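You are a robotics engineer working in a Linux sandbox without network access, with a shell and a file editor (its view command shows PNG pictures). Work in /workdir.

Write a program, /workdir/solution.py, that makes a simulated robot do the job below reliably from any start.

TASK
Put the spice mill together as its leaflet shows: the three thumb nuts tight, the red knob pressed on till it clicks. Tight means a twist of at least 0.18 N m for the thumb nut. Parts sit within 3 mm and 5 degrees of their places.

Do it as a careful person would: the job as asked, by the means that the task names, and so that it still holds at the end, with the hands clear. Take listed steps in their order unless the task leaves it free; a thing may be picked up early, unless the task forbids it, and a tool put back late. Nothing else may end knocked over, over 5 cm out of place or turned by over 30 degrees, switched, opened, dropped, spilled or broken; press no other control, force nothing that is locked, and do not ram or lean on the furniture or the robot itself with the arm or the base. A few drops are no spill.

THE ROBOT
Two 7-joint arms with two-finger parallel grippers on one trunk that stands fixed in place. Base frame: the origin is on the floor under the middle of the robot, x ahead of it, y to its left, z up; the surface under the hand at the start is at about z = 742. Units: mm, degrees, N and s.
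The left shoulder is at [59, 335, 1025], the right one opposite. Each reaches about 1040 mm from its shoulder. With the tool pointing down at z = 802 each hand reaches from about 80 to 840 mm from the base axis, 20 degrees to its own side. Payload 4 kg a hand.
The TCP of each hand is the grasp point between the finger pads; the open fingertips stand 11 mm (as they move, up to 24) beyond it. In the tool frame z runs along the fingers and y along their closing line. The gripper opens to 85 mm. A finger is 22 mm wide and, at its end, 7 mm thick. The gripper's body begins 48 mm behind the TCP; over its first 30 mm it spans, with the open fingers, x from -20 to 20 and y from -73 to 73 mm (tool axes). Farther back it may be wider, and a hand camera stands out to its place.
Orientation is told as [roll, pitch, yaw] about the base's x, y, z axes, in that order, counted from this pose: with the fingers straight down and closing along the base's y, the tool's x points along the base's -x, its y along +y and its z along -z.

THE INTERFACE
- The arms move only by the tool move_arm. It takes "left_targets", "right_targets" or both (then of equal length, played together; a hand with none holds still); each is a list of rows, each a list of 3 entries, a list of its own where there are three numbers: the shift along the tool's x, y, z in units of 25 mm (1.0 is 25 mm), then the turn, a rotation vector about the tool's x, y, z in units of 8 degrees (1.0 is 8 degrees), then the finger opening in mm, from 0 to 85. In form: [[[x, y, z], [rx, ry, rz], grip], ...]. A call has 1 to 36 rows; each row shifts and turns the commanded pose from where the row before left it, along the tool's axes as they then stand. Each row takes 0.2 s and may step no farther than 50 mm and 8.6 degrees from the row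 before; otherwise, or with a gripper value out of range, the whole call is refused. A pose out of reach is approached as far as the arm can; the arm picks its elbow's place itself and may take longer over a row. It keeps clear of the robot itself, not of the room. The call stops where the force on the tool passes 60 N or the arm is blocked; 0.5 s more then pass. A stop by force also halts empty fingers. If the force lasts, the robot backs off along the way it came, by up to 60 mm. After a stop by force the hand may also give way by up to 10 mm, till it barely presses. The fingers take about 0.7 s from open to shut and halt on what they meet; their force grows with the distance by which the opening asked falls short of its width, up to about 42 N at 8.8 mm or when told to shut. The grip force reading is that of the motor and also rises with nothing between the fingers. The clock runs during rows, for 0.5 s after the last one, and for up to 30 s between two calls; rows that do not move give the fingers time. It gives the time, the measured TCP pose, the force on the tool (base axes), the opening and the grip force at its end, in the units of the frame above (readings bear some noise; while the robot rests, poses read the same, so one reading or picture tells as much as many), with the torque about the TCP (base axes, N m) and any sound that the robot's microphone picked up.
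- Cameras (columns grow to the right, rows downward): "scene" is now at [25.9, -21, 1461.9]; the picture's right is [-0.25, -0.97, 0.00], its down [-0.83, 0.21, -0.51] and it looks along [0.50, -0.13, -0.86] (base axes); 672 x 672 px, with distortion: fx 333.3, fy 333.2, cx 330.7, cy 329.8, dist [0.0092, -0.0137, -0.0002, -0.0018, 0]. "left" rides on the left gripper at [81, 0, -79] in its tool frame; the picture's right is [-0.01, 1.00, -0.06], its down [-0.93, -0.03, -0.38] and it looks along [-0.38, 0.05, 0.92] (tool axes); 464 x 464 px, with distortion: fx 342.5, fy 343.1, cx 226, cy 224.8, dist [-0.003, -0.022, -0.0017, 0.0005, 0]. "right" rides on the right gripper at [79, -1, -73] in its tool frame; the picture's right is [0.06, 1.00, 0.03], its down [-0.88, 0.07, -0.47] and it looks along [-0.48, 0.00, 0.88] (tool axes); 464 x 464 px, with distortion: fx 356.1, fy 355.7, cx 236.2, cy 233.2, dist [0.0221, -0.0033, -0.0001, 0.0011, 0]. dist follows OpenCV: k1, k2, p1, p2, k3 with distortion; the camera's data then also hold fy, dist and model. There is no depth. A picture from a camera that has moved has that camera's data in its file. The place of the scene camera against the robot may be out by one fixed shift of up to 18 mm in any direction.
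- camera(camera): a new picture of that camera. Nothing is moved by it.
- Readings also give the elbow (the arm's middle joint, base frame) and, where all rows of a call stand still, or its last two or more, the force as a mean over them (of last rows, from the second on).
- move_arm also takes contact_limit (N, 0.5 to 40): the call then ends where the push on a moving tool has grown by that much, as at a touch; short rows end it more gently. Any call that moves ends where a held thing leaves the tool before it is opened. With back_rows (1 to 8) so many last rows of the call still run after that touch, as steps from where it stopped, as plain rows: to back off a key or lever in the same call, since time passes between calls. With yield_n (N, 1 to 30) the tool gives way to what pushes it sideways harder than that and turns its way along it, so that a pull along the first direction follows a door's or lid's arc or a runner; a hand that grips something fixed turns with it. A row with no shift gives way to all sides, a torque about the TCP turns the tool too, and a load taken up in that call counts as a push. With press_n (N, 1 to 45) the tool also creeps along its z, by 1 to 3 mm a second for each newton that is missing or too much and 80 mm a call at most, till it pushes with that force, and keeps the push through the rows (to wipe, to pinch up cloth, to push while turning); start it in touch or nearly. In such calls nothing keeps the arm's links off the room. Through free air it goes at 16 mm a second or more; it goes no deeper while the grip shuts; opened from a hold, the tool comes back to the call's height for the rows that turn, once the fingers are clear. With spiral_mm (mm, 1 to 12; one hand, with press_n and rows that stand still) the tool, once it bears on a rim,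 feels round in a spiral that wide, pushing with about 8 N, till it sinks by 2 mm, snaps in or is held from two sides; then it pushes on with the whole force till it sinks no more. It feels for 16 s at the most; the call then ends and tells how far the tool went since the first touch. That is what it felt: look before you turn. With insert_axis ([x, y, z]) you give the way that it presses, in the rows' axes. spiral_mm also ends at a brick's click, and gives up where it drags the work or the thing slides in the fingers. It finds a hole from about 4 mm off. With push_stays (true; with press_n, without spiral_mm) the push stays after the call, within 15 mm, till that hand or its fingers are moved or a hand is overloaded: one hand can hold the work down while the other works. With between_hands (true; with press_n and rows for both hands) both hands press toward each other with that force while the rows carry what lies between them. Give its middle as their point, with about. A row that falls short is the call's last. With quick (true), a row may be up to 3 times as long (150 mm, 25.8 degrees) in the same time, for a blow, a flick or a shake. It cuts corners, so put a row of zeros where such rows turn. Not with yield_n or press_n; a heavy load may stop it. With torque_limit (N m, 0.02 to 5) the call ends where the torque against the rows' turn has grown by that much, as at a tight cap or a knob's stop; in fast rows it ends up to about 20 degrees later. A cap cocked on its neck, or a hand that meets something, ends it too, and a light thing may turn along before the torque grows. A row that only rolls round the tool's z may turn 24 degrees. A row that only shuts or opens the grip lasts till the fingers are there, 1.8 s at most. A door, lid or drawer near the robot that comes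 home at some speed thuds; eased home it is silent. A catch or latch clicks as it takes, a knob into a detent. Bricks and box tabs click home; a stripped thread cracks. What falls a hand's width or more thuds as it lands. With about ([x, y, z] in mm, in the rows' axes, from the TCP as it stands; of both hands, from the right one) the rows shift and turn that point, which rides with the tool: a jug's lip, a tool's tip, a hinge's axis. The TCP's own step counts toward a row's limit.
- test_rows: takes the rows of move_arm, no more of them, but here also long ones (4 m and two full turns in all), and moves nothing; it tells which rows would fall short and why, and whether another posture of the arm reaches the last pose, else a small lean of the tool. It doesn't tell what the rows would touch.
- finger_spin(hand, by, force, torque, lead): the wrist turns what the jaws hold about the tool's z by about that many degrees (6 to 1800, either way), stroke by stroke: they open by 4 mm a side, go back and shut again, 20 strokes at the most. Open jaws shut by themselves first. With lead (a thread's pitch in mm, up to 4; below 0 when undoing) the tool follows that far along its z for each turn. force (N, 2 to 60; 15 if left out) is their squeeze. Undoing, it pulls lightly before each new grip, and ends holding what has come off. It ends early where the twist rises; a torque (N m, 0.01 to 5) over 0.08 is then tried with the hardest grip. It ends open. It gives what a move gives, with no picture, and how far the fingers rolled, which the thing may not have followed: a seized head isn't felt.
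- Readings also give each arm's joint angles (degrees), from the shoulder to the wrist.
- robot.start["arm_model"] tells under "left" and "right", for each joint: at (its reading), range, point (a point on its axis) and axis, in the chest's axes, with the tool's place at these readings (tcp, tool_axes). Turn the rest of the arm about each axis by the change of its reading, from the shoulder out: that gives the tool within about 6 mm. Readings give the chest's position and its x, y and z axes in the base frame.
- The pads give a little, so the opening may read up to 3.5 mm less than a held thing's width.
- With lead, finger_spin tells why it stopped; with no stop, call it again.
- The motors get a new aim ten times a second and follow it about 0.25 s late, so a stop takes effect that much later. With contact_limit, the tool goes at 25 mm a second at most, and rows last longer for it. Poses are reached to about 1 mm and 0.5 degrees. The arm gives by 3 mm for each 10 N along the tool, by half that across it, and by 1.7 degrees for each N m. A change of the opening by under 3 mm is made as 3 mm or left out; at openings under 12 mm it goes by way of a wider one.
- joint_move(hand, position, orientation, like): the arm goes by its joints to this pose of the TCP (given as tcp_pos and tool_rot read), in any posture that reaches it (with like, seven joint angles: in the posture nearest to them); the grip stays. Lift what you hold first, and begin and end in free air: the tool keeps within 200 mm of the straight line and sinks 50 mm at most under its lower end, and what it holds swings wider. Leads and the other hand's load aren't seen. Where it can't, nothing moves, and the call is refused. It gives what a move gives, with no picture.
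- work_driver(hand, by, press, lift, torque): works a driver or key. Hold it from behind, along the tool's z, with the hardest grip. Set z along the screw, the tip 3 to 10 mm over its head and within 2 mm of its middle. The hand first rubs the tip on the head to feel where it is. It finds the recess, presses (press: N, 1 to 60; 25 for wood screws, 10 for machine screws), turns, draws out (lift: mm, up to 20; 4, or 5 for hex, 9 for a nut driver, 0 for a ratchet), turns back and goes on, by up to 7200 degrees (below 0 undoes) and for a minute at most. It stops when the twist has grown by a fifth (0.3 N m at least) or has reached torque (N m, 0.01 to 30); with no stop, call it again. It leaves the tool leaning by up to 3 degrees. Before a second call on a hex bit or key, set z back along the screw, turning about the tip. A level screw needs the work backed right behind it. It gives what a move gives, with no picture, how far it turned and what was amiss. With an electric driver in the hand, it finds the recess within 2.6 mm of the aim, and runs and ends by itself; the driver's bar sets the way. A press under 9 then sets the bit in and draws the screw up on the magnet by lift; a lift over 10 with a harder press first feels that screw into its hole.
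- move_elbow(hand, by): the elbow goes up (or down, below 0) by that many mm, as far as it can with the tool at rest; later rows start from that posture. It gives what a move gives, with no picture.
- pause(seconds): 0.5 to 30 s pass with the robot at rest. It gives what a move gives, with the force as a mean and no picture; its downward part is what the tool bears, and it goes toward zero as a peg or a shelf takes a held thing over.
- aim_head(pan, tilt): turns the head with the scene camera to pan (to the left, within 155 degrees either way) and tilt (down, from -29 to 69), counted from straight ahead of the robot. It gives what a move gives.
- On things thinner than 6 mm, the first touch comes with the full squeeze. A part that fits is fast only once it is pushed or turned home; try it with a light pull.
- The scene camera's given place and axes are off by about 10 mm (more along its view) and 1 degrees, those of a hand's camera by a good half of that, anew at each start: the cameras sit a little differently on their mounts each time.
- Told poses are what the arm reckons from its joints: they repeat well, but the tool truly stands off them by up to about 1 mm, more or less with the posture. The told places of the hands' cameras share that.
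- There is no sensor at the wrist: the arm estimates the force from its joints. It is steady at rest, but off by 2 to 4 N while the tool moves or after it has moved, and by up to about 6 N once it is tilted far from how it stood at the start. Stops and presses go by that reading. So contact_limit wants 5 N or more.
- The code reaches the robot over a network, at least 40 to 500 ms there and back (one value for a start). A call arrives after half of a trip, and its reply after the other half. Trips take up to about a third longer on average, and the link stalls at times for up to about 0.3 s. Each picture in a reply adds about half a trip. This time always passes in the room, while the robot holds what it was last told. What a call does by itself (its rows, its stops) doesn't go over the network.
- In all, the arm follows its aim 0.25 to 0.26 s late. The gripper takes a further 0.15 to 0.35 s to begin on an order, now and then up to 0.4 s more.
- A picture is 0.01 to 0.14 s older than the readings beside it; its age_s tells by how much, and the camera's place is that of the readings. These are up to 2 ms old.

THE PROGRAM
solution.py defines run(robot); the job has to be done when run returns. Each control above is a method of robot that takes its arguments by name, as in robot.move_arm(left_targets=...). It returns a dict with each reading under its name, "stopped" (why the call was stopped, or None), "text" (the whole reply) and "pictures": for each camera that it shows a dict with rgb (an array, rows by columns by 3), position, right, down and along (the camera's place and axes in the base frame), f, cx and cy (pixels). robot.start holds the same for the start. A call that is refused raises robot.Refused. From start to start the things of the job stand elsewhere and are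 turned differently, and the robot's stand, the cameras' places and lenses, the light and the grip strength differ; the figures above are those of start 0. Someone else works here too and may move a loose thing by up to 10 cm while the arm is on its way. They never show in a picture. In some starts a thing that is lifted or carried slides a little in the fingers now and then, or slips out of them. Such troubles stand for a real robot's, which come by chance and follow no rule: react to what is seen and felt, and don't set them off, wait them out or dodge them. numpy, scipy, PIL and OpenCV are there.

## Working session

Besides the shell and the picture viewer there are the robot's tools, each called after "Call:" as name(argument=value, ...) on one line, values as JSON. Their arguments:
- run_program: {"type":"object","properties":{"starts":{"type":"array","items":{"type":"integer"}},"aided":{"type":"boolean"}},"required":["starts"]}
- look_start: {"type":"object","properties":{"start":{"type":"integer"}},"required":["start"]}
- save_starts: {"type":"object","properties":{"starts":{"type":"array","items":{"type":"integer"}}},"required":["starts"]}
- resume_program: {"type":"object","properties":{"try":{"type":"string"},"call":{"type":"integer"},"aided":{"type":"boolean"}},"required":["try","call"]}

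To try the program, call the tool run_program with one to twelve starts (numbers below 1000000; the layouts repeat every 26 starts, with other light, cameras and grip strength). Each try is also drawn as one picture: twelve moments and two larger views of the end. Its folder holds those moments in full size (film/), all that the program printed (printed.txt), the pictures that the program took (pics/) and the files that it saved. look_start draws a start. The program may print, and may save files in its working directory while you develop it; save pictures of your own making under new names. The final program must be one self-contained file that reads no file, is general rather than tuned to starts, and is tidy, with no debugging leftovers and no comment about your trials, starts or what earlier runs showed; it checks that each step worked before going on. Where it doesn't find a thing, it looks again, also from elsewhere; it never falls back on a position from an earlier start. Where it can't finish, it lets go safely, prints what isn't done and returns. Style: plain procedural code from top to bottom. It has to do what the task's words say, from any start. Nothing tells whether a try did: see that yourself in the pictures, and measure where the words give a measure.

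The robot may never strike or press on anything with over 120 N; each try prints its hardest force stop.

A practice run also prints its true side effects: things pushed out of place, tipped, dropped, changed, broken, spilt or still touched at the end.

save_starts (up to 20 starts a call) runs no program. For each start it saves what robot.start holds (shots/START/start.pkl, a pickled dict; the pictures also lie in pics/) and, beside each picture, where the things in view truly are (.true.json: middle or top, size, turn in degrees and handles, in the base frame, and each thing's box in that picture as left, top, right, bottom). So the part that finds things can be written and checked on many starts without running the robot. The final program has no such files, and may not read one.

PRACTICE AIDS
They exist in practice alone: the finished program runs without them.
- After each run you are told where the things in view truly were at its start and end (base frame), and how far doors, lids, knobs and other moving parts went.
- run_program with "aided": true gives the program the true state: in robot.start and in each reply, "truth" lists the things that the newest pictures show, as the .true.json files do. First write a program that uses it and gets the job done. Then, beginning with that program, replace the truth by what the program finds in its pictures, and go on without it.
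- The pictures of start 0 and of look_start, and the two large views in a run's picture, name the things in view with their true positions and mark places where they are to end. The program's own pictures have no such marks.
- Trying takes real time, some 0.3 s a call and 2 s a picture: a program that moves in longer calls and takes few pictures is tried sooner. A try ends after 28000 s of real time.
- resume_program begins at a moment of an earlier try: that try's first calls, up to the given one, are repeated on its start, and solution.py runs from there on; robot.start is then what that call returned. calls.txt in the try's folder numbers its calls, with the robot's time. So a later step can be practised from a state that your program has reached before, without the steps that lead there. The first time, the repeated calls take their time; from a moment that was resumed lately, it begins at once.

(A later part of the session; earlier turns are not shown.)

```bash
cd /workdir && cat src/h_handling.py
```

```text
# ---------------------------------------------------------------- choosing a grip

# Where an upright part is held: the point between the pads, its width there, the lowest height that a
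# fingertip may have on it, and the leans of the hand with which it can be fitted, the best first.
GRIPS = {'drawer': ((0, -24, 20), 57.2, 6, (0, -12, 12)),
         'ring': ((0, 0, 14), 39.8, 5.5, (28, 36)),
         'cone': ((0, 0, 26), 19.8, 16, (28, 36)),
         'sleeve': ((0, 0, 28), 15.8, 14, (28, 16, 36)),
         'hopper': ((0, 0, 47), 58.6, 33, (28, 16, 36)),
         'cover': ((0, 0, 15), 28.0, 10, (10, 0)),
         'crank': ((0, 0, 6), 21.6, 1.5, (0, 10, -10)),
         'nut': ((0, 0, 9), 25.6, 3.5, (0,)),
         'knob': ((0, 0, 23.5), 25.6, 14, (0, 12)),
         'body': ((0, 0, 100), 10.0, 80, (28, 36))}
# Where a part is held that has fallen on its head, or a flat one on its side.
WAISTS = {'drawer': (0, 0, 17), 'ring': (0, 0, 4), 'cone': (0, 0, 3), 'sleeve': (0, 0, 12), 'hopper': (0, 0, 12),
          'cover': (0, 0, 6.5), 'crank': (0, 0, 5), 'nut': (0, 0, 6.5), 'knob': (0, 0, 22)}
# Where a long part is held when it lies too far out for the usual grip, and by how much the hand is turned for it.
ENDS = {'drawer': [((0, 39.2, 28), 3.0, 12, 90)],
        'crank': [((PIN_X, 0, 17), 5.6, 8.5, 90), ((PIN_X, 0, 5), 13.2, 1.5, 0)]}


def tilt_of(T):
    return angle_between(T[:3, 2], UP)


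def holds(kind, T, anyhow):
    """Where a part at pose T can be held: the point, the lowest z for a fingertip, the width and the hand's heading."""
    def breadth(heading):
        return np.ptp(SHAPES[kind].solids[0].hull @ (hand_axes(heading)[:, 1] @ T[:3, :3]))

    def across(axis):
        return bearing(axis) + np.array([90, 270])

    (point, width, lowest, _), fallen = GRIPS[kind], tilt_of(T) > 20
    floor = underside(kind, T) + 1.8 if fallen else T[2, 3] + lowest * now.scale
    if kind in ENDS:
        narrow_ways = T[:3, 0 if kind == 'drawer' else 1], T[:3, 2]
        headings = across(min(narrow_ways, key=lambda axis: abs(axis[2])))
    elif abs(T[2, 2]) > 0.94:
        headings = bearing(T[:3, 0]) + np.arange(0, 360, 45 if fallen else 15)
    else:
        headings = across(T[:3, 2]) + 90
        if anyhow and kind in ROUND:
            yield from ((SHAPES[kind].middle, floor, breadth(heading) - 2, heading) for heading in across(T[:3, 2]))
    if anyhow and not fallen:
        for (end, thickness, lowest, twist), heading in itertools.product(ENDS.get(kind, []), headings):
            yield end, T[2, 3] + lowest * now.scale, thickness, heading + twist
    by_waist = tilt_of(T) > (20 if kind in ENDS else 130)
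    for heading in headings:
        yield (WAISTS[kind], floor, breadth(heading), heading) if by_waist else (point, floor, width, heading)


def grips(kind, T, leans, anyhow):
    """The ways to take a part at pose T: (tool pose in its frame, width, cost). `anyhow` admits awkward ones."""
    corners = (0, 6) if anyhow or tilt_of(T) > 20 else (0,)
    skews = (0, -18, 18) if anyhow and kind in ROUND and abs(T[2, 2]) < 0.5 else (0,)
    ways = itertools.product(holds(kind, T, anyhow), enumerate(leans), corners, (9, 4) if anyhow else (9,), skews)
    for (point, floor, width, heading), (rank, lean), corner, bite, skew in ways:
        point, width, R = apply(sized(T), point), width * now.scale, hand_axes(heading + skew, lean)
        bite = min(bite, (point[2] - floor - (11 - corner) * abs(R[2, 0])) / -R[2, 2])
        at = pose(point - R @ (-corner * np.sign(R[2, 0]), 0, fingertip(width) - bite), R)
        ears_hidden = 3 * (R[:, 1] @ T[:3, 1]) ** 2 if kind == 'hopper' else 0
        if bite > 0:
            yield inverse(T) @ at, width, 0.3 * rank + max(0, 3 - bite) / 2 + corner / 6 + abs(skew) / 3 + ears_hidden


def hand_cost(hand, T, opening, maps, anyhow=False):
    """What speaks against this pose of the hand, reached from above; infinite if it cannot be taken."""
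    if T[2, 2] > -0.42 or np.isinf(cost := strain(hand, T) + strain(hand, shifted(T, 70 * UP))):
        return np.inf
    points = apply(T, hand_points(round(opening)))
    (close, wide), gap = (headroom(heights, points) for heights in maps), leaflet_gaps(points).min()
    failures = sum(who == hand and apart(T, at)[0] < 120 and apart(T, at)[1] < 20 for who, at in now.failed)
    if close < 0.5 or gap < (-6 if anyhow else 8) or failures > 2:
        return np.inf
    cost += max(0, 15 - gap) + 4 * failures
    return cost / 2 + 6 * abs(T[2, 1]) + np.clip(-wide / 4, 0, 1.5) + np.clip(-headroom(now.clutter, points) / 2, 0, 20)


def no_cost(hand, at):
    return 0


def best_move(thing, T, goals, leans, work_cost=no_cost, anyhow=False):
    """The cheapest way for one hand to carry a part from pose T to one of the goals, or None."""
    maps = [height_map(besides(thing), margin) for margin in (2, 8)]
    takes, best, lowest = [], None, np.inf
    for (grip, width, cost), hand, spare in itertools.product(grips(thing.kind, T, leans, anyhow), HANDS, (16, 8)):
        merit = -cost - (16 - spare) / 8 - hand_cost(hand, T @ grip, min(85, width + spare), maps, anyhow)
        takes.append((merit, hand, grip, width, spare))
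    for merit, hand, grip, width, spare in best_first(takes):
        for goal in goals if -merit < lowest else []:
            cost = work_cost(hand, goal @ grip) - merit
            cost += hand_cost(hand, goal @ grip, width + 8, maps) if cost < lowest else 0
            if cost < lowest:
                lowest = cost
                best = SimpleNamespace(hand=hand, grip=grip, width=width, spare=spare, goal=goal, cost=cost,
                                       way_out=None, match=0.0, kept=True)
    return best


# ---------------------------------------------------------------- taking and putting down

def move_body_to(T):
    now.body.pose = T
    for thing in now.things:
        if thing.seat is not None:
            thing.pose = None if T is None else T @ thing.seat


def ease(hand, T, step=2.5, rest=0):
    """Go to a pose slowly. Tells whether it was reached; a touch counts once it comes twice at the same place."""
    for _ in range(6):
        before = tool(hand)
        if not straight(hand, T, step, rest=rest, contact_limit=6):
            break
        if apart(before, tool(hand))[0] < 1.2:
            break
        step = 1.0
    return apart(T, tool(hand))[0] < 2


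def look_at(thing, views):
    """Measure a loose thing that the hand is about to take."""
    kind, others = thing.kind, besides(thing)
    score, T = home_in(kind, thing.pose, views[-1:], others, reach=5)
    say('   flip', overturned(kind, score, T, views[-1:], others)[0])
    if score < 0.6 * FOUND[kind] or (kind in ROUND and overturned(kind, score, T, views[-1:], others)[0] > 0.04):
        lose(thing)
        raise Setback(f'the {kind} does not lie as it seemed to')
    yaw = 0.01 if kind in ROUND and abs(T[2, 2]) > 0.94 else 3
    _, thing.pose = refine(kind, T, views, others, (3, 3, 0.5, 0.01, 0.01, yaw))


def grasp(thing, move):
    """Look at the thing closely and grip it. Notes how it sits in the hand as `move.held`."""
    hand = move.hand
    make_way_for(hand)
    now.grip[hand] = 85.0
    travel(hand, off_leaflet(hand, shifted(thing.pose @ move.grip, 70 * UP), hand_points(85)))
    views = []
    for rise, step in ((25, 5), (0, 2.5)):
        views.append(snap(hand))
        look_at(thing, views)
        if rise:
            set_grip(hand, move.width + move.spare)
        if not ease(hand, shifted(thing.pose @ move.grip, rise * UP), step, rest=2):
            now.failed.append((hand, thing.pose @ move.grip))
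            lose(thing)
            raise Setback(f'the hand met something beside the {thing.kind}')
    settle(hand, thing.pose @ move.grip)
    set_grip(hand, max(0, move.width - 12))
    now.carried, now.move, move.held = thing, move, inverse(tool(hand)) @ thing.pose
    axis = move.held[:3, 2]
    if abs(axis[1]) < 0.5:
        move.held = turned_about(move.held, fingertip(move.width) * UP, swing_onto(axis, axis * [1, 0, 1]))
    check_hold(thing, move)


def take(thing, move):
    grasp(thing, move)
    straight(move.hand, shifted(now.aim[move.hand], 30 * UP), 8, rest=2)
    measure_hold(thing, move)


def holding(move):
    return -5 < reading(move.hand, 'opening') - move.width < 3


def check_hold(thing, move):
    if not holding(move):
        raise Setback(f'the {thing.kind} is not in the fingers')


def measure_hold(thing, move):
    """Measure how the part sits in the fingers. It counts as having slid only if that fits clearly better."""
    check_hold(thing, move)
    kind, view = thing.kind, snap(move.hand)
    T, axes = view.tool @ move.held, turn((bearing(view.tool[:3, 1]) - 90) * UP)
    yaw = 0.01 if kind in ROUND and abs(T[2, 2]) > 0.94 else 2
    if kind == 'hopper':
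        _, T = home_in(kind, T, [view], [], range(-15, 16), 0)
    stayed, tried = refine(kind, T, [view], [], (1, 1, 0.1, 0.1, 0.1, yaw)), []
    shifts = (grid(7, 0.5)[:, :2] * [0.4, 1] + [0, 7]) @ [axes[:, 0], -UP]
    for swing in range(-12, 13, 3):
        guess = turned_about(stayed[1], apply(view.tool, 15 * UP), swing * axes[:, 1])
        score, shift = slide([sight(view, kind, guess, [])], shifts)
        tried.append((score - abs(swing) / 300, shifted(guess, shift)))
    spread = (1, 0.3, 1, 0.01, 1, 2 if kind == 'hopper' else 0.01)
    slid = refine(kind, best_first(tried)[0][1], [view], [], spread, (3, 2, 2), axes)
    say('   hold', kind, move.match, stayed[0], slid[0], middle(kind, slid[1]) - middle(kind, T), apart(slid[1], T)[1])
    move.match, T = slid if slid[0] > max(stayed[0] + 0.17, 0.7 * move.match) else stayed
    move.held = inverse(view.tool) @ T
    return view


def has_slid(thing, move):
    held, usual = move.held, move.match
    measure_hold(thing, move)
    return max(apart(held, move.held)) > 3 or move.match < 0.5 * usual


def carry(thing, move, T):
    travel(move.hand, T @ inverse(move.held), apply(sized(move.held), SHAPES[thing.kind].edges[:, :3]), 20)
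    check_hold(thing, move)


def lift(hand):
    straight(hand, shifted(now.aim[hand], 45 * UP), 10)


def let_go(thing, move, T):
    set_grip(move.hand, move.width + 8)
    now.carried, thing.pose = None, T
    lift(move.hand)


def free_spots(thing, avoid):
    """Places on the bare table with room for the part, the handiest first."""
    taken = (height_map(besides(thing), 0) + height_map([now.body], 25) + now.clutter + avoid) > 0
    room = cv2.distanceTransform(np.uint8(~taken), cv2.DIST_L2, 3) * CELL - SHAPES[thing.kind].radius * now.scale
    reach = np.maximum(*(norm(MAP - shoulder(hand)[:2]) for hand in HANDS))
    merit = (np.minimum(room, 50) / 20 - norm(MAP - thing.pose[:2, 3]) / 250 - np.clip(reach - 650, 0, 100) / 100
             - np.maximum(0, 440 - MAP[..., 0]) / 40)
    merit[(room < 18) | (abs(MAP[..., 0] - 560) > 190) | (abs(MAP[..., 1]) > 480)] = -np.inf
    for _ in range(40):
        cell = np.unravel_index(merit.argmax(), merit.shape)
        if np.isfinite(merit[cell]):
            yield MAP[cell]
        merit[norm(MAP - MAP[cell]) < 50] = -np.inf


def righted(kind, T):
    """Sets of axes to put a part down with, the best first: upright, turned part of the way, or only swung round."""
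    R, tilt = T[:3, :3], tilt_of(T)
    axes = [unit(np.cross(R[:, 2], UP))] if tilt < 160 else [R @ turn(yaw * UP)[:, 0] for yaw in range(0, 360, 45)]
    angles = [105, 90] if tilt > 130 else [tilt]
    for angle in angles + [55, 40] * (tilt > 60 and kind in ('drawer', 'crank')) + [0] * (tilt > 20):
        choices = [turn(yaw * UP) @ turn(angle * axis) @ R for axis in axes for yaw in range(0, 360, 15)]
        yield [R for R in choices if abs(R[2, 2]) > 0.94 or abs(bearing(R[:, 2])) > (110 if angle else 150)]
    if tilt > 20:
        yield choices


def plan_shift(thing, usable, avoid):
    """A move to a free spot, if possible one where the part can be righted or, once upright, `usable` holds."""
    def promising(T):
        if tilt_of(T) < 5:
            return usable(T)
        return best_move(thing, T, [resting(kind, R, middle(kind, T), 4) for R in next(righted(kind, T))], leans)

    kind, fallen = thing.kind, tilt_of(thing.pose) > 20
    leans, drops = ((40, 50, -30, -40, 60, 0), (0.5, 4, 10)) if fallen else ((0, 15, 30, 45, -15), (0.5,))
    ways = itertools.product((False, True), righted(kind, thing.pose), drops, (True, False))
    for anyhow, choices, drop, choosy in ways:
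        spots = 0
        for spot in free_spots(thing, avoid):
            goals = [resting(kind, R, spot, drop) for R in choices]
            if choosy and kind not in ROUND and tilt_of(goals[0]) < 5:
                goals = list(filter(usable, goals))
            move = goals and best_move(thing, thing.pose, goals, leans + (22, 55, 62) * anyhow, anyhow=anyhow)
            if move and (not choosy or promising(move.goal)):
                return move
            if (spots := spots + (move is None)) == 8:
                break
    return None


def set_down(thing, move):
    carry(thing, move, shifted(move.goal, 25 * UP))
    measure_hold(thing, move)
    ease(move.hand, move.goal @ inverse(move.held), 2)
    let_go(thing, move, resting(thing.kind, move.goal[:3, :3], middle(thing.kind, move.goal)))
    if tilt_of(move.goal) > 5:
        lose(thing)


def shift(thing, usable=lambda T: True, avoid=0):
    """Put a part elsewhere on the table, or else a neighbour that keeps the hand from it."""
    loose = [(-apart(other.pose, thing.pose)[0], other) for other in besides(now.body) if other.seat is None]
    for other in [other for nearness, other in best_first(loose) if nearness > -170]:
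        around = 0 if other is thing else norm(MAP - thing.pose[:2, 3]) < 160
        move = plan_shift(other, usable if other is thing else lambda T: True, avoid + around)
        if move:
            take(other, move)
            return set_down(other, move)
    lose(thing)
    raise Setback(f'no hand can get at the {thing.kind}')


def locate():
    for thing in now.things * 3:
        if thing.pose is None:
            find_again(thing)


def fetch(kind, base, places, work_cost):
    """Pick up such a part with a grip that can take it to one of the places, given in the frame of `base`."""
    def direct(thing, T):
        return tilt_of(T) < 20 and best_move(thing, T, base.pose @ places, GRIPS[kind][3], work_cost)

    for _ in range(6):
        locate()
        loose = [thing for thing in now.things if thing.kind == kind and thing.seat is None]
        moves = [(-move.cost - apart(thing.pose, move.goal)[0] / 300, thing, move)
                 for thing in loose if (move := direct(thing, thing.pose))]
        if moves:
            _, thing, move = best_first(moves)[0]
            move.base, move.place = base, inverse(base.pose) @ move.goal
            take(thing, move)
            return thing, move
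        shift(loose[0], functools.partial(direct, loose[0]), work_area(now.body.pose) * (kind == 'drawer'))
    raise GiveUp(f'the {kind} cannot be held the way it has to go on')


def recover():
    """After a setback: put back what is still held, note what was lost, and lift the hands clear."""
    thing, move = now.carried, now.move
    if thing and holding(move) and thing is not now.body:
        if move.way_out is not None:
            straight(move.hand, move.way_out, 4)
        move.goal = shifted(thing.pose, 0.5 * UP)
        set_down(thing, move)
    elif thing:
        now.carried = None
        lose(thing, tool(move.hand)[:3, 3])
    for hand in HANDS:
        if tool(hand)[2, 3] < now.table + 230:
            set_grip(hand, reading(hand, 'opening') + 10)
            straight(hand, within_reach(hand, shifted(tool(hand), 70 * UP)), 8)
        raise_elbow(hand)
```

```bash
cd /workdir && cat src/i_steps.py; cat tmp/lib.py tmp/dev_head.py tmp/w7.py tmp/chk.py
```

```text
# ---------------------------------------------------------------- a place to work

def on_mill(x, y, z, yaw=0):
    return pose(np.multiply((x, y, z), now.scale), turn(yaw * UP))


def work_area(site):
    """The cells that the body crosses on its way to this site, and those over which its drawer goes in there."""
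    area = fill_hull(np.zeros(MAP.shape[:2], np.uint8), cells(apply(sized(site), box(-55, 55, -180, -60, 0, 0).hull)))
    if apart(site, now.body.pose)[0] > 1:
        ends = [apply(sized(T), box(-110, 110, -95, 75, 0, 0).hull) for T in (site, now.body.pose)]
        fill_hull(area, cells(np.vstack(ends)))
    return area


def standing_in(area):
    def edges(thing):
        return cells(apply(sized(thing.pose), SHAPES[thing.kind].edges[:, :3]))

    return [thing for thing in besides(now.body) if sample(area, edges(thing)[None], cv2.INTER_NEAREST).any()]


def site_cost(site):
    """What speaks against building the mill here: the arms' strain at its pins and slot, and what has to be moved."""
    pins = apply(sized(site), [(STUD_X, 0, 200), (-STUD_X, 0, 200), (0, 0, 265), (PIN_X, 0, 275)])
    slot = [site @ pose((0, y * now.scale, 40), hand_axes(270)) for y in (-135, -70)]
    strains = [min(strain(hand, pose(point, hand_axes(0))) for hand in HANDS) for point in pins]
    strains += min(([strain(hand, shifted(T, 75 * UP)) for T in slot] for hand in HANDS), key=max)
    if max(strains) > 1.9 or leaflet_gaps(apply(slot[0], hand_points(85))).min() < 10:
        return np.inf
    area, way = work_area(site), apart(site, now.body.pose)[0]
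    return (np.square(strains).sum() + 3 * (way > 1) + way / 100 + 2 * len(standing_in(area))
            + np.count_nonzero(area * now.clutter) / 30)


def make_room():
    """Slide the body to where the hands can work on it, and clear the table before the drawer's slot."""
    locate()
    sites = [shifted(now.body.pose, step) for step in grid(300, 20)]
    site = min((T for T in sites if T[0, 3] >= min(430, now.body.pose[0, 3])), key=site_cost)
    for _ in PARTS:
        stays = apart(site, now.body.pose)[0] < 1
        in_the_way = [thing for thing in standing_in(work_area(site)) if not (stays and thing.kind == 'drawer')]
        if in_the_way:
            shift(in_the_way[0], avoid=work_area(site))
        elif stays:
            return
        else:
            slide_body(site)
            site = now.body.pose if np.isfinite(site_cost(now.body.pose)) else site
    raise Setback('there is no room to work')


def slide_body(site):
    """Draw the body over the table by its spindle, bearing part of its weight."""
    move = best_move(now.body, now.body.pose, [site], GRIPS['body'][3])
    if not move:
        raise GiveUp("no hand can get at the mill's body")
    grasp(now.body, move)
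    raised, goal = shifted(now.aim[move.hand], 3 * UP), site @ inverse(move.held)
    play(move.hand, [raised, *line_path(raised, shifted(goal, 3 * UP), 5), goal], rest=2)
    let_go(now.body, move, tool(move.hand) @ move.held)
    lose(now.body)
    locate()


# ---------------------------------------------------------------- fitting parts

ANY_YAW = range(0, 360, 15)


def tool_for(move, rise=0.0):
    """The tool's pose with the held part this much over its place on the mill."""
    return shifted(move.base.pose @ move.place @ inverse(move.held), rise * UP)


def height_left(move):
    return (tool(move.hand) - tool_for(move))[2, 3]


def measure(base, views):
    """Find the body, or a part on it, anew in these pictures."""
    hiding, spread = besides(base, now.carried), (3, 3, 1, 0.01, 0.01, 2)
    if now.carried:
        hiding += [SimpleNamespace(kind=now.carried.kind, pose=view.tool @ now.move.held) for view in views]
    fits = [refine(base.kind, base.pose, views, hiding, spread)]
    for reach, swing in ((4, 6), (20, 12)):
        _, guess = home_in(base.kind, base.pose, views, hiding, range(-swing, swing + 1, 2), reach)
        fits = best_first(fits + [refine(base.kind, guess, views, hiding, spread)])
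        score, T = fits[0]
        if score > 0.45:
            break
    if score < 0.8 * FOUND[base.kind]:
        lose(now.body)
        raise Setback(f'the {base.kind} is not where it should be')
    if base is now.body:
        move_body_to(T)
    else:
        base.pose, base.seat = T, inverse(now.body.pose) @ T


def hover(poses, opening, work_cost=no_cost):
    """Bring an empty hand over the easiest of these poses (body frame) and find the body from there."""
    locate()
    maps = [height_map(besides(*[thing for thing in now.things if thing.kind in ('nut', 'knob')]), m) for m in (2, 8)]

    def cost(choice):
        hand, T = choice[0], now.body.pose @ choice[1]
        gap, twist = apart(T, tool(hand))
        return hand_cost(hand, T, opening, maps) + work_cost(hand, T) + gap / 1000 + twist / 600

    hand, at = choice = min(itertools.product(HANDS, poses), key=cost)
    if np.isinf(cost(choice)):
        raise GiveUp('the mill is out of reach')
    make_way_for(hand)
    now.grip[hand] = 85.0
    travel(hand, shifted(now.body.pose @ at, 70 * UP))
    views = [snap(hand)]
    measure(now.body, views)
    set_grip(hand, opening)
    return hand, at, views


def straddle(hand, T):
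    """Let the open fingers down on both sides of a part on the mill."""
    if not ease(hand, T, 4):
        raise Setback('the fingers met something on the mill')
    settle(hand, T)


def fitted(kind, x=None):
    """The part of this kind that is on the mill, if need be at this x, or None."""
    return next((thing for thing in now.things if thing.kind == kind and thing.seat is not None
                 and (x is None or abs(thing.seat[0, 3] - x) < 20)), None)


def thread_on(thing, move, pin_top, enough):
    """Bring the part over its pin, measure both with the same camera, and let it down."""
    rise = pin_top * now.scale - move.place[2, 3]
    back = -unit(tool_for(move)[:3, 0] * [1, 1, 0])
    carry(thing, move, shifted(move.base.pose @ move.place, (rise + 45) * UP + 25 * back))
    views = [measure_hold(thing, move)]
    straight(move.hand, tool_for(move, rise + 40))
    check_hold(thing, move)
    straight(move.hand, tool_for(move, rise + 10), 8, rest=3)
    if holding(move):
        measure(move.base, views + [measure_hold(thing, move)])
        move.way_out = tool_for(move, rise + 25)
        settle(move.hand, tool_for(move, rise + 3), move.held[:3, 3], 0.25)
        lower(thing, move, enough)
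    move.kept = holding(move)


def lower(thing, move, enough):
    """Let the part down till it is no more than `enough` over its place, feeling for the hole if it sticks."""
    for attempt in range(4):
        if attempt:
            play(move.hand, [], rest=3, press_n=8, spiral_mm=3, insert_axis=(-now.aim[move.hand][2, :3]).tolist())
            aside = (tool(move.hand) - tool_for(move))[:3, 3] * [1, 1, 0]
            move.place = shifted(move.place, aside @ move.base.pose[:3, :3])
        if holding(move):
            ease(move.hand, tool_for(move), 2.5 if height_left(move) > 30 else 1.2)
        say('   left', height_left(move))
        if attempt and holding(move) and has_slid(thing, move):
            break
        if height_left(move) < enough or not holding(move):
            return
    raise Setback(f'the {thing.kind} does not go on')


def gap_of(thing, views, leeway=0.7):
    """How far a part on the mill stands out from its seat; infinite if the pictures do not show it there."""
    axes = now.body.pose[:3, :3] @ turn((90, 0, 0)) if thing.kind == 'drawer' else np.eye(3)
    others, guess = besides(thing), shifted(thing.pose, 3 * axes[:, 2])
    shifts = np.array(list(itertools.product(*[(-leeway, 0, leeway)] * 2, np.arange(-6, 10, 0.3))))
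    _, shift = slide([sight(view, thing.kind, guess, others) for view in views], shifts @ axes.T)
    spread = (leeway / 2, leeway / 2, 2, 0.01, 0.01, 0.3)
    score, T = refine(thing.kind, shifted(guess, shift), views, others, spread, (3, 2, 2), axes)
    gap = (T - thing.pose)[:3, 3] @ axes[:, 2]
    say('   gap', thing.kind, (T - thing.pose)[:3, 3] @ axes, score)
    if score < 0.22:
        return np.inf
    thing.pose = shifted(T, -gap * axes[:, 2])
    return gap


def check_seat(thing, slack):
    """Make sure that a part sits where it was put, looking from several sides if one picture leaves doubt."""
    locate()
    hand = min(HANDS, key=lambda hand: apart(tool(hand), thing.pose)[0])
    if now.move.kept and gap_of(thing, [snap(hand)]) < slack:
        return
    views = look_around(middle(thing.kind, thing.pose))
    measure(now.body, views)
    if gap_of(thing, views) > slack:
        score, T = fit_leaning(thing.kind, thing.pose, views, besides(thing))
        say('   askew', score, tilt_of(T), true_off(thing.kind, T))
        if apart(T, thing.pose)[0] > slack or score < 0.22:
            lose(thing)
            thing.pose = T if score > 0.75 * FOUND[thing.kind] else None
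            raise Setback(f'the {thing.kind} does not sit where it should')


def stack(kind, height, drop, yaws=ANY_YAW):
    """Thread a part on the spindle and let it go `drop` over its seat."""
    def work_cost(hand, at):
        return strain(hand, shifted(at, (SPINDLE_TOP - height + 40) * UP)) / 2

    if not fitted(kind):
        thing, move = fetch(kind, now.body, [on_mill(0, 0, height + drop, yaw) for yaw in yaws], work_cost)
        thread_on(thing, move, SPINDLE_TOP, 3.5)
        thing.seat = on_mill(0, 0, height, bearing(move.place[:3, 0]))
        let_go(thing, move, now.body.pose @ thing.seat)
    check_seat(fitted(kind), 3.5)


# ---------------------------------------------------------------- the drawer

DRAWER_STARTED, DRAWER_HOME, PULL_END, PUSH_FROM = -55, -4.7, -56.3, -124


def start_drawer():
    """Slide the drawer into its slot as far as the fingers allow."""
    def work_cost(hand, at):
        return strain(hand, shifted(at, 60 * UP - 45 * now.body.pose[:3, 1]))

    thing, move = fetch('drawer', now.body, [on_mill(0, DRAWER_STARTED, LEDGE + 1.2)], work_cost)
    carry(thing, move, now.body.pose @ on_mill(0, -30, 185))
    views = [snap(move.hand)]
    carry(thing, move, now.body.pose @ on_mill(0, -105, 75))
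    measure(now.body, views + [measure_hold(thing, move)])
    move.way_out = shifted(tool_for(move), -41 * now.scale * now.body.pose[:3, 1])
    straight(move.hand, shifted(move.way_out, 12 * UP), 10)
    for rise in (0, -1.2, 1.2, -2.4):
        settle(move.hand, shifted(move.way_out, rise * UP))
        ease(move.hand, tool_for(move, rise))
        check_hold(thing, move)
        if apart(tool(move.hand), tool_for(move))[0] < 8:
            thing.seat = on_mill(0, DRAWER_STARTED, LEDGE)
            return let_go(thing, move, now.body.pose @ thing.seat)
    now.failed.append((move.hand, tool_for(move)))
    raise Setback('the drawer does not go in')


def shut_drawer():
    """Push the drawer home by its pull, with the shut fingers."""
    def work_cost(hand, at):
        return strain(hand, shifted(at, 65 * now.body.pose[:3, 1]))

    if not fitted('drawer'):
        start_drawer()
    pushing = [pose(on_mill(0, PUSH_FROM, 22)[:3, 3], R) @ pose((-edge, 0, -fingertip(0)))
               for R, edge in ((hand_axes(270), -11), (hand_axes(90, 28), 11))]
    hand, at, _ = hover(pushing, 0, work_cost)
    home = shifted(at, (0, (DRAWER_HOME + PULL_END - PUSH_FROM) * now.scale, 0))
    ease(hand, now.body.pose @ at, 5)
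    ease(hand, now.body.pose @ shifted(home, (0, 3.5, 0)), 2)
    short = (home - inverse(now.body.pose) @ tool(hand))[1, 3]
    say('drawer short', short)
    straight(hand, now.body.pose @ at)
    straight(hand, shifted(now.body.pose @ at, 70 * UP))
    if short > 5:
        raise Setback('the drawer sticks')
    fitted('drawer').seat = on_mill(0, DRAWER_HOME, LEDGE)
    move_body_to(now.body.pose)
    set_grip(hand, 85)
    check_seat(fitted('drawer'), 3.5)


# ---------------------------------------------------------------- the thumb nuts

PITCH = 1.0


def rolled(T, angle):
    return moved_by(T, (0, 0, 0, 0, 0, angle))


def rolling(T, start, end):
    return [rolled(T, angle) for angle in np.linspace(start, end, int(abs(end - start) / 23.5) + 2)[1:]]


def swing_at(x):
    """How far the hand may roll either way over a stud; beside the hopper its knuckles have little room."""
    return 35 if x else 58


def rolling_cost(x, hand, at):
    """Beside the hopper the fingers have to close across the mill, best with the camera on the outer side."""
    outward = np.sign(x) * at[:3, 0] @ now.body.pose[:3, 0]
    if x and abs(outward) < 0.99:
        return np.inf
    return max(strain(hand, rolled(at, side * swing_at(x))) for side in (1, -1)) + 1.5 * (outward < 0)


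def set_nut(x, height, stud_top):
    """Put a nut on its stud and start it on the thread."""
    places = [on_mill(x, 0, height, yaw) for yaw in ANY_YAW]
    thing, move = fetch('nut', now.body, places, functools.partial(rolling_cost, x))
    thread_on(thing, move, stud_top, 8.5)
    if move.kept:
        straight(move.hand, tool_for(move, height_left(move) - 0.7), 1)
        play(move.hand, rolling(now.aim[move.hand], 0, swing_at(x)))
    thing.seat = on_mill(x, 0, height)
    let_go(thing, move, now.body.pose @ thing.seat)


def over_nut(x):
    """Bring open fingers over a nut on the mill. Returns the hand, its pose about the seated nut and its pictures."""
    width = GRIPS['nut'][1] * now.scale
    seat = fitted('nut', x).seat[:3, 3] + (fingertip(width) + 3.5 * now.scale) * UP
    poses = [pose(seat, hand_axes(yaw)) for yaw in ANY_YAW]
    hand, at, views = hover(poses, width + 10, functools.partial(rolling_cost, x))
    return hand, now.body.pose @ at, views


def screw_on(x, height, stud_top):
    """Put a nut on its stud and turn it in light strokes till the pictures show that it sinks no more."""
    if not fitted('nut', x):
        set_nut(x, height, stud_top)
    nut, swing, width = fitted('nut', x), swing_at(x), GRIPS['nut'][1] * now.scale
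    check_seat(nut, 13)
    hand, at, views = over_nut(x)
    gap = gap_of(nut, views)
    straight(hand, rolled(shifted(at, 35 * UP), swing))
    for attempt in range(12):
        straddle(hand, rolled(shifted(at, np.clip(gap - 0.5, 0, 10) * UP), swing))
        here, strokes = now.aim[hand], int(np.clip(gap / PITCH * 180 / swing, 4, 8))
        stroke = [*rolling(here, 0, -2 * swing), None, width - 2, *rolling(here, -2 * swing, 0), None, width + 8]
        if play(hand, stroke * strokes, rest=3):
            raise Setback('the hand met something while it turned the nut')
        before, seen = gap, gap_of(nut, [snap(hand)], 0.01 if attempt else 0.7)
        gap = seen if np.isfinite(seen) else min(gap, 8) - 1
        if attempt and gap < 3 and before - seen < 0.4 * PITCH * strokes * swing / 180:
            return lift(hand)
    raise Setback('the nut does not go down')


def tighten(x):
    """Turn a nut with the hardest grip till the twist has shown three times that it is tight."""
    hand, at, _ = over_nut(x)
< truncated lines 344-346 >
...le, torque in [(2 * swing_at(x), 0.33), (40, 0.25), (40, 0.25)] * 8:
        straight(hand, rolled(at, -angle / 2))
        now.reply = now.robot.finger_spin(hand=hand, by=angle, force=60, torque=torque, lead=PITCH)
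        now.aim[hand], now.grip[hand] = tool(hand), float(min(85, reading(hand, 'opening')))
        proofs += 'twist' in (now.reply['stopped'] or '')
        if proofs == 3:
            straight(hand, at)
            return lift(hand)
    raise Setback('the nut does not get tight')


def square_crank():
    """The top nut drags the crank round by its play on the spindle; fingers shut about its arm turn it back."""
    crank, width = fitted('crank'), 13.2 * now.scale
    point = on_mill(60, 0, 134)[:3, 3] + fingertip(width) * UP
    hand, at, _ = hover([pose(point, hand_axes(yaw)) for yaw in (0, 180)], 32)
    straddle(hand, now.body.pose @ at)
    play(hand, [*np.linspace(32, width - 2, 6)[1:], None, None, None, 32], rest=3)
    lift(hand)
    set_grip(hand, 85)
    measure(crank, [snap(hand)])
    say('   crank', bearing(crank.seat[:3, 0]))
    if abs(bearing(crank.seat[:3, 0])) > 4:
        raise Setback('the crank does not lie along the mill')


# ---------------------------------------------------------------- the knob

def press(hand, forces):
    """Push down ever harder. Tells whether something clicked."""
    for force in forces:
        play(hand, [], rest=6, press_n=force)
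        if any(sound in (now.reply.get('heard') or '') for sound in ('snap', 'click')):
            return True
    return False


def set_knob():
    """Put the knob on the crank's pin and push it as hard as the grip holds."""
    crank = fitted('crank')
    thing, move = fetch('knob', crank, [on_mill(PIN_X, 0, 7.3, yaw) for yaw in ANY_YAW], no_cost)
    thread_on(thing, move, PIN_TOP, 9.0)
    now.clicked = move.kept and press(move.hand, [17])
    thing.seat = crank.seat @ move.place
    let_go(thing, move, now.body.pose @ thing.seat)


def click_knob():
    """Put the knob on; unless it clicks at once, press on it with the shut fingers."""
    if not fitted('knob'):
        set_knob()
    knob = fitted('knob')
    check_seat(knob, 4 if now.clicked else 12)
    if not now.clicked:
        top = apply(sized(knob.seat), (0, 0, 32.5)) + fingertip(0) * UP
        hand, at, _ = hover([pose(top, hand_axes(yaw)) for yaw in ANY_YAW], 0)
        ease(hand, shifted(now.body.pose @ at, -2 * UP))
        now.clicked = press(hand, [25, 35, 45])
        lift(hand)
    if not now.clicked:
        raise Setback('the knob does not click')
import os
os.environ['OMP_NUM_THREADS']='1'; os.environ['OPENBLAS_NUM_THREADS']='1'
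import glob, pickle, sys, time
sys.path.insert(0,'/workdir/tmp')
from mont import mont
for _f in sorted(glob.glob('/workdir/src/*.py')):
    exec(compile(open(_f).read(), _f, 'exec'))
np.set_printoptions(precision=2, suppress=True, linewidth=200)
def say(*a): print(*[round(float(x),2) if isinstance(x,(float,np.floating)) else x for x in a],flush=True)
def true_off(*a): return ""
CEN={'body':(0,-10,77),'drawer':(0,-8,17),'ring':(0,0,9),'cone':(0,0,15),'sleeve':(0,0,20),'hopper':(0,0,27.5),'cover':(0,0,9.5),'crank':(39.5,0,11),'nut':(0,0,7),'knob':(0,0,16.7)}
def load(run):
    d=pickle.load(open(run+'/data.pkl','rb'))
    now.mount={}; V=[]; now.wood={h:[] for h in HANDS}
    for e in d['views']:
        if e['hand'] not in now.mount or e['tag']=='fingers': now.mount[e['hand']]=inverse(e['tool'])@camera_pose(e['pic'])
    now.told_mount=dict(now.mount)
    for e in d['views']:
        v=make_view(e['hand'],e['pic'],e['opening']); v.tag=e['tag']; V.append(v)
    bt=[t for t in d['truth'] if t['name'].endswith('body')][0]
    s=sum(bt['size'])/(180+130+154)
    T=[]
    for t in d['truth']:
        k=t['name'].split()[-1]
        if k in CEN:
            R=turn((0,0,t['yaw']))
            T.append(SimpleNamespace(kind=k,pose=pose(np.array(t['centre'])-s*R@CEN[k],R),centre=np.array(t['centre'])))
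    return V,T,s,bt['foot_top_z'][0]
def draw(view,seens,N=None,gamma=.7):
    im=(255*(view.rgb[:,:,::-1]/255.).clip(0,1)**gamma).astype(np.uint8)
    P=np.vstack([s.pixels for s in seens])
    if N is None: M=np.array([[1.,0,0],[0,1,0]]); N=232
    else:
        lo,hi=P.min(0),P.max(0); c=(lo+hi)/2; r=(hi-lo).max()*.55+5
        M=np.array([[N/r,0,N-c[0]*N/r],[0,N/r,N-c[1]*N/r]])
    im=cv2.warpAffine(im,M,(2*N,2*N),flags=cv2.INTER_CUBIC)
    for s,col in zip(seens,[(255,255,0),(0,255,0),(255,0,255),(0,0,255)]*9):
        for q in s.pixels@M[:,:2].T+M[:,2]: cv2.circle(im,(int(round(q[0])),int(round(q[1]))),1,col,-1)
    return im
RUNS=sorted(glob.glob('/workdir/runs/011_*'))
OLD=sorted(glob.glob('/workdir/runs/009_*')+glob.glob('/workdir/runs/010_*'))
def calibrated(run):
    V,T,s,z=load(run); now.scale=s; now.table=z
    FV=[]
    for h in HANDS:
        F=[v for v in V if v.hand==h and v.tag=='survey']+[v for v in V if v.hand==h and v.tag=='fingers'][:2]
        sc,sh=slide([sighting(v,finger_shape(v.opening),inverse(now.mount[h])) for v in (F[-3:] if len(F)>5 else F[-1:])],grid(13,1.3,18))
        m0=now.mount[h]; m=shifted(m0,-sh@F[-1].tool[:3,:3])
        x=fit([(v,finger_shape(v.opening),None) for v in F],lambda x:[inverse(moved_by(m,x))]*len(F),[5,5,5,.1,.1,.1],(5,4,3,2,2))
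        now.mount[h]=moved_by(m,x); FV+=F[-4:]
    mf=dict(now.mount); now.mf=mf
    B=[v for v in V if v.tag=='body']
    b=[t for t in T if t.kind=='body'][0]; b.pose[2,3]=z
    def state(x):
        return {h:moved_by(mf[h],x[6*i:6*i+6]) for i,h in enumerate(HANDS)}, moved_by(b.pose,[*x[12:15],0,0,x[15]]), s+x[16]/100
    def placings(x):
        m,P,sc=state(x)
        return [inverse(shifted(v.tool,x[17+3*i:20+3*i])@m[v.hand])@sized(P,sc) for i,v in enumerate(B)]+[inverse(m[v.hand]) for v in FV]
    x=fit([(v,SHAPES['body'],[]) for v in B]+[(v,finger_shape(v.opening),None) for v in FV],placings,[5,5,5,1,1,1]*2+[9,9,9,9,9]+[.3]*24,(8,6,4,3,2,2))
    now.mount,b.pose,now.scale=state(x); now.table=b.pose[2,3]
    return V,T
import json
def cp(path):
    n,d=pickle.load(open(path,'rb')); vars(now).update(d); return n
def picview(run,call,opening):
    calls=[int(l.split()[0]) for l in open(run+'/calls.txt') if 'camera' in l]
    pics=sorted((f for f in glob.glob(run+'/pics/*.png') if '/000_' not in f),key=lambda f:int(os.path.basename(f).split('_')[0]))
    f=pics[calls.index(call)]; p=json.load(open(f[:-3]+'json')); p['rgb']=cv2.imread(f)[:,:,::-1]
    return make_view(f.split('_')[-1][:-4],p,opening)
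def fits(run):
    out=[]; f=open(run+'/fits.pkl','rb')
    while True:
        try: out.append(pickle.load(f))
        except EOFError: return out

import time, pickle, os, traceback
np.set_printoptions(precision=2, suppress=True, linewidth=200, legacy='1.25')
DEV = SimpleNamespace(calls=0, log=[], n=0)
LOG = open('log.txt', 'a'); JOINTS = open('joints.txt', 'a')
def held_truth(T):
    th = getattr(now, 'carried', None)
    t = true_of(th.kind if th else 'nut', T[:3, 3])
    if t is None or (not th and norm(np.array(t['centre']) - T[:3, 3]) > 40): return ''
    return '%s %s tilt %s yaw %s' % (t['name'].split()[-1], np.round(apply(inverse(T), t['centre']), 1), t.get('tilt'), t['yaw'])
class Spy:
    def __init__(self, robot):
        self._r = robot; self.start = robot.start; self.Refused = robot.Refused
    def __getattr__(self, name):
        def call(**kw):
            r = getattr(self._r, name)(**kw); DEV.calls += 1; DEV.truth = r.get('truth') or []
            if name != 'camera':
                h = kw.get('hand') or ('left' if 'left_targets' in kw else 'right')
                T = pose(r[h + '_tcp_pos'], hand_axes(r[h + '_tool_rot'][2] - 180, r[h + '_tool_rot'][1], r[h + '_tool_rot'][0]))
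                print(DEV.calls, name, h[0], np.round(r[h + '_tcp_pos']).astype(int), np.round(r[h + '_tool_rot']).astype(int), np.round(r[h + '_joint angles']).astype(int),
                      'off', np.round(r[h + '_joint angles'] - posture(h, T)).astype(int), int(norm(stretch(h, T))), 'open', r[h + '_opening'], r[h + '_grip_force'], 'F', r[h + '_force'], held_truth(T), file=JOINTS, flush=True)
                extra = {k: v for k, v in kw.items() if not k.endswith('_targets')}
                lines = [l for l in r['text'].split('\n') if l.strip() and not l.startswith(('time', 'left_', 'right_', 'chest', 'head', 'left joints', 'right joints'))]
                if r.get('stopped') or lines or name != 'move_arm':
                    h = kw.get('hand') or ('left' if 'left_targets' in kw else 'right')
                    say('   >', name, extra, ' | '.join(lines).replace("the force on the tool changed by as much as was asked; the commanded pose now lies on the row's line, as far along as the tool got", 'touch')[:420], r.get(h + '_force'))
            return r
        return call
def say(*a):
    a = [round(float(x), 2) if isinstance(x, (float, np.floating)) else np.round(x) if isinstance(x, tuple) and all(isinstance(y, float) for y in x) else x for x in a]
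    print('%4d %4.0f' % (DEV.calls, now.reply.get('time', 0)), *a, flush=True, file=LOG)
def draw(view, seens, N=None, gamma=.7):
    im = (255 * (view.rgb[:, :, ::-1] / 255.).clip(0, 1) ** gamma).astype(np.uint8)
    P = np.vstack([s.pixels for s in seens])
    if N is None or not len(P): M = np.array([[1., 0, 0], [0, 1, 0]]); N = 232
    else:
        lo, hi = P.min(0), P.max(0); c = (lo + hi) / 2; r = (hi - lo).max() * .6 + 8
        M = np.array([[N / r, 0, N - c[0] * N / r], [0, N / r, N - c[1] * N / r]])
    im = cv2.warpAffine(im, M, (2 * N, 2 * N), flags=cv2.INTER_CUBIC)
    for s, col in zip(seens, [(255, 255, 0), (0, 255, 0), (255, 0, 255), (0, 0, 255)] * 9):
        for q in s.pixels @ M[:, :2].T + M[:, 2]: cv2.circle(im, (int(round(q[0])), int(round(q[1]))), 1, col, -1)
    return im
_refine = refine
def checkpoint(name):
    d = {k: v for k, v in vars(now).items() if k not in ('robot', 'reply')}
    pickle.dump((DEV.calls, d), open('cp_%s.pkl' % name, 'wb')); say('checkpoint', name)
def restore(robot, path):
    DEV.calls, d = pickle.load(open(path, 'rb')); vars(now).update(d); now.robot, now.reply = robot, robot.start

_make_view = make_view
def make_view(hand, picture, opening):
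    v = _make_view(hand, picture, opening); v.call = DEV.calls; return v
FITS = open('fits.pkl', 'ab')
def refine(kind, T, views, others, *a, **k):
    import sys
    score, F = _refine(kind, T, views, others, *a, **k)
    f = sys._getframe(1); names = []
    while f is not None: names.append(f.f_code.co_name); f = f.f_back
    who = names[1] if names[0] == 'home_in' else names[0]
    if 'search' not in names and views:
        DEV.n += 1
        say('  fit', DEV.n, who, kind, '%.2f' % score, middle(kind, F) - middle(kind, T), turn_vector(F[:3, :3] @ T[:3, :3].T), true_off(kind, F))
        cv2.imwrite('f%03d_%s_%s.jpg' % (DEV.n, who, kind), draw(views[-1], [sight(views[-1], kind, F, others)], None if kind == 'body' else 160))
        pickle.dump(dict(n=DEV.n, who=who, kind=kind, T=T, F=F, views=[(v.call, v.opening) for v in views], others=[(o.kind, o.pose) for o in others], truth=DEV.truth), FITS); FITS.flush()
    return score, F
DEV.truth = []
def true_of(kind, near):
    ts = [t for t in DEV.truth if t['name'].endswith(kind)]
    return min(ts, key=lambda t: norm(np.array(t['centre']) - near)) if ts else None
def true_off(kind, F):
    t = true_of(kind, middle(kind, F))
    return '' if t is None else 'true %s tilt %s' % (np.round(np.array(t['centre']) - middle(kind, F), 1), t.get('tilt'))
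_print = print
def print(*a, **k):
    _print(*a, **k)
    if 'file' not in k: say('PRINT', *a)
_carry_out = carry_out
def carry_out(step, *arguments):
    try:
        _carry_out(step, *arguments)
    except GiveUp: raise
    except Exception:
        say(traceback.format_exc()); raise GiveUp('bug')
    DEV.step = getattr(DEV, 'step', 0) + 1
    checkpoint('%02d' % DEV.step); say('DONE', step.__name__, *arguments[:1])
def report():
    b = true_of('body', np.zeros(3))
    if b is None: return
    s = sum(b['size']) / 464; R = turn(b['yaw'] * UP); o = np.array(b['centre']) - s * R @ (0, -10, 77)
    for t in DEV.truth:
        if t['name'].split()[-1] in SHAPES and t is not b:
            say('END', t['name'], np.round((np.array(t['centre']) - o) @ R / s, 1), wrap(t['yaw'] - b['yaw']), t['tilt'])
exec(open('/workdir/tmp/lib.py').read())
from multiprocessing import Pool
def pv(f,o=85):
    p=json.load(open(f[:-3]+'json')); p['rgb']=cv2.imread(f)[:,:,::-1]
    return make_view(f.split('_')[-1][:-4],p,o)
def work(run):
    cp(run+'/cp_01.pkl'); t0=time.time()
    pics=sorted((f for f in glob.glob(run+'/pics/*.png') if '/000_' not in f),key=lambda f:int(os.path.basename(f).split('_')[0]))
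    V=[pv(f) for f in pics[8:20]]
    old=[(t.kind,t.pose) for t in now.things if t.pose is not None]
    for t in now.things[1:]: t.pose=None
    out=[]
    for thing in now.things[1:]:
        rests = RESTS[thing.kind]
        on_end = [rest for rest in rests[1:] if thing.kind in ROUND and rest[1] % 180 == 0]
        found = search(thing.kind, rests[:1] + on_end, V)
        if found and found[0][0] > FOUND[thing.kind]:
            thing.pose = found[0][1]
            d=min(norm(middle(k,p)-middle(k,thing.pose)) for k,p in old if k==thing.kind)
            rival=[s for s,T in found if min(norm(middle(k,p)-middle(k,T)) for k,p in old+[(thing.kind,thing.pose)] if k==thing.kind)>20]
            out.append('%s %.2f/%.2f%s%s'%(thing.kind[:4],found[0][0],max(rival+[0]),' MOVED %d'%d if d>2 else '',' T%d'%tilt_of(thing.pose) if tilt_of(thing.pose)>90 else ''))
        else: out.append(thing.kind+' NONE')
    print(run[9:],*out,round(time.time()-t0),flush=True)
with Pool(2) as p: p.map(work,sys.argv[1:],1)
exec(open('/workdir/tmp/lib.py').read())
import re
GOOD={'drawer':[(0,-13,25)],'ring':[(0,0,70.5)],'cone':[(0,0,76.5)],'sleeve':[(0,0,111.5)],'hopper':[(0,0,89)],'cover':[(0,0,120.4)],'crank':[(39.5,0,142.5)],'nut':[(67,0,74),(-67,0,74),(0,0,148.5)],'knob':[(80,-2,156)]}
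for run in sys.argv[1:]:
    last={}
    for f in fits(run):
        b=[t for t in f['truth'] if t['name'].endswith('body')]
        if not b: continue
        b=b[0]; s=sum(b['size'])/464; R=turn(b['yaw']*UP); o=np.array(b['centre'])-s*R@(0,-10,77)
        for t in f['truth']:
            k=t['name'].split()[-1]
            if k in GOOD:
                p=(np.array(t['centre'])-o)@R/s; i=int(np.argmin([norm(p-g) for g in GOOD[k]]))
                if k!='nut' or norm(p-GOOD[k][i])<15: last[k,i]=(p-GOOD[k][i],t['tilt'])
    for l in open(run+'/log.txt'):
        m=re.search(r'END .*?(\w+) \[(.*)\] (\S+) (\S+)',l)
        if m:
            k=m[1]; p=np.array(m[2].split(),float); i=int(np.argmin([norm(p-g) for g in GOOD[k]])); last[k,i]=(p-GOOD[k][i],float(m[4]))
    print(run[5:],'s%.2f'%s,len(last),' '.join('%s %.1f%s'%(k[:3],norm(d),'' if norm(d)<2.2 and t<2 else ' !%s t%s'%(d.round(1),t)) for (k,i),(d,t) in sorted(last.items(),key=lambda e:list(GOOD).index(e[0][0]))))
```

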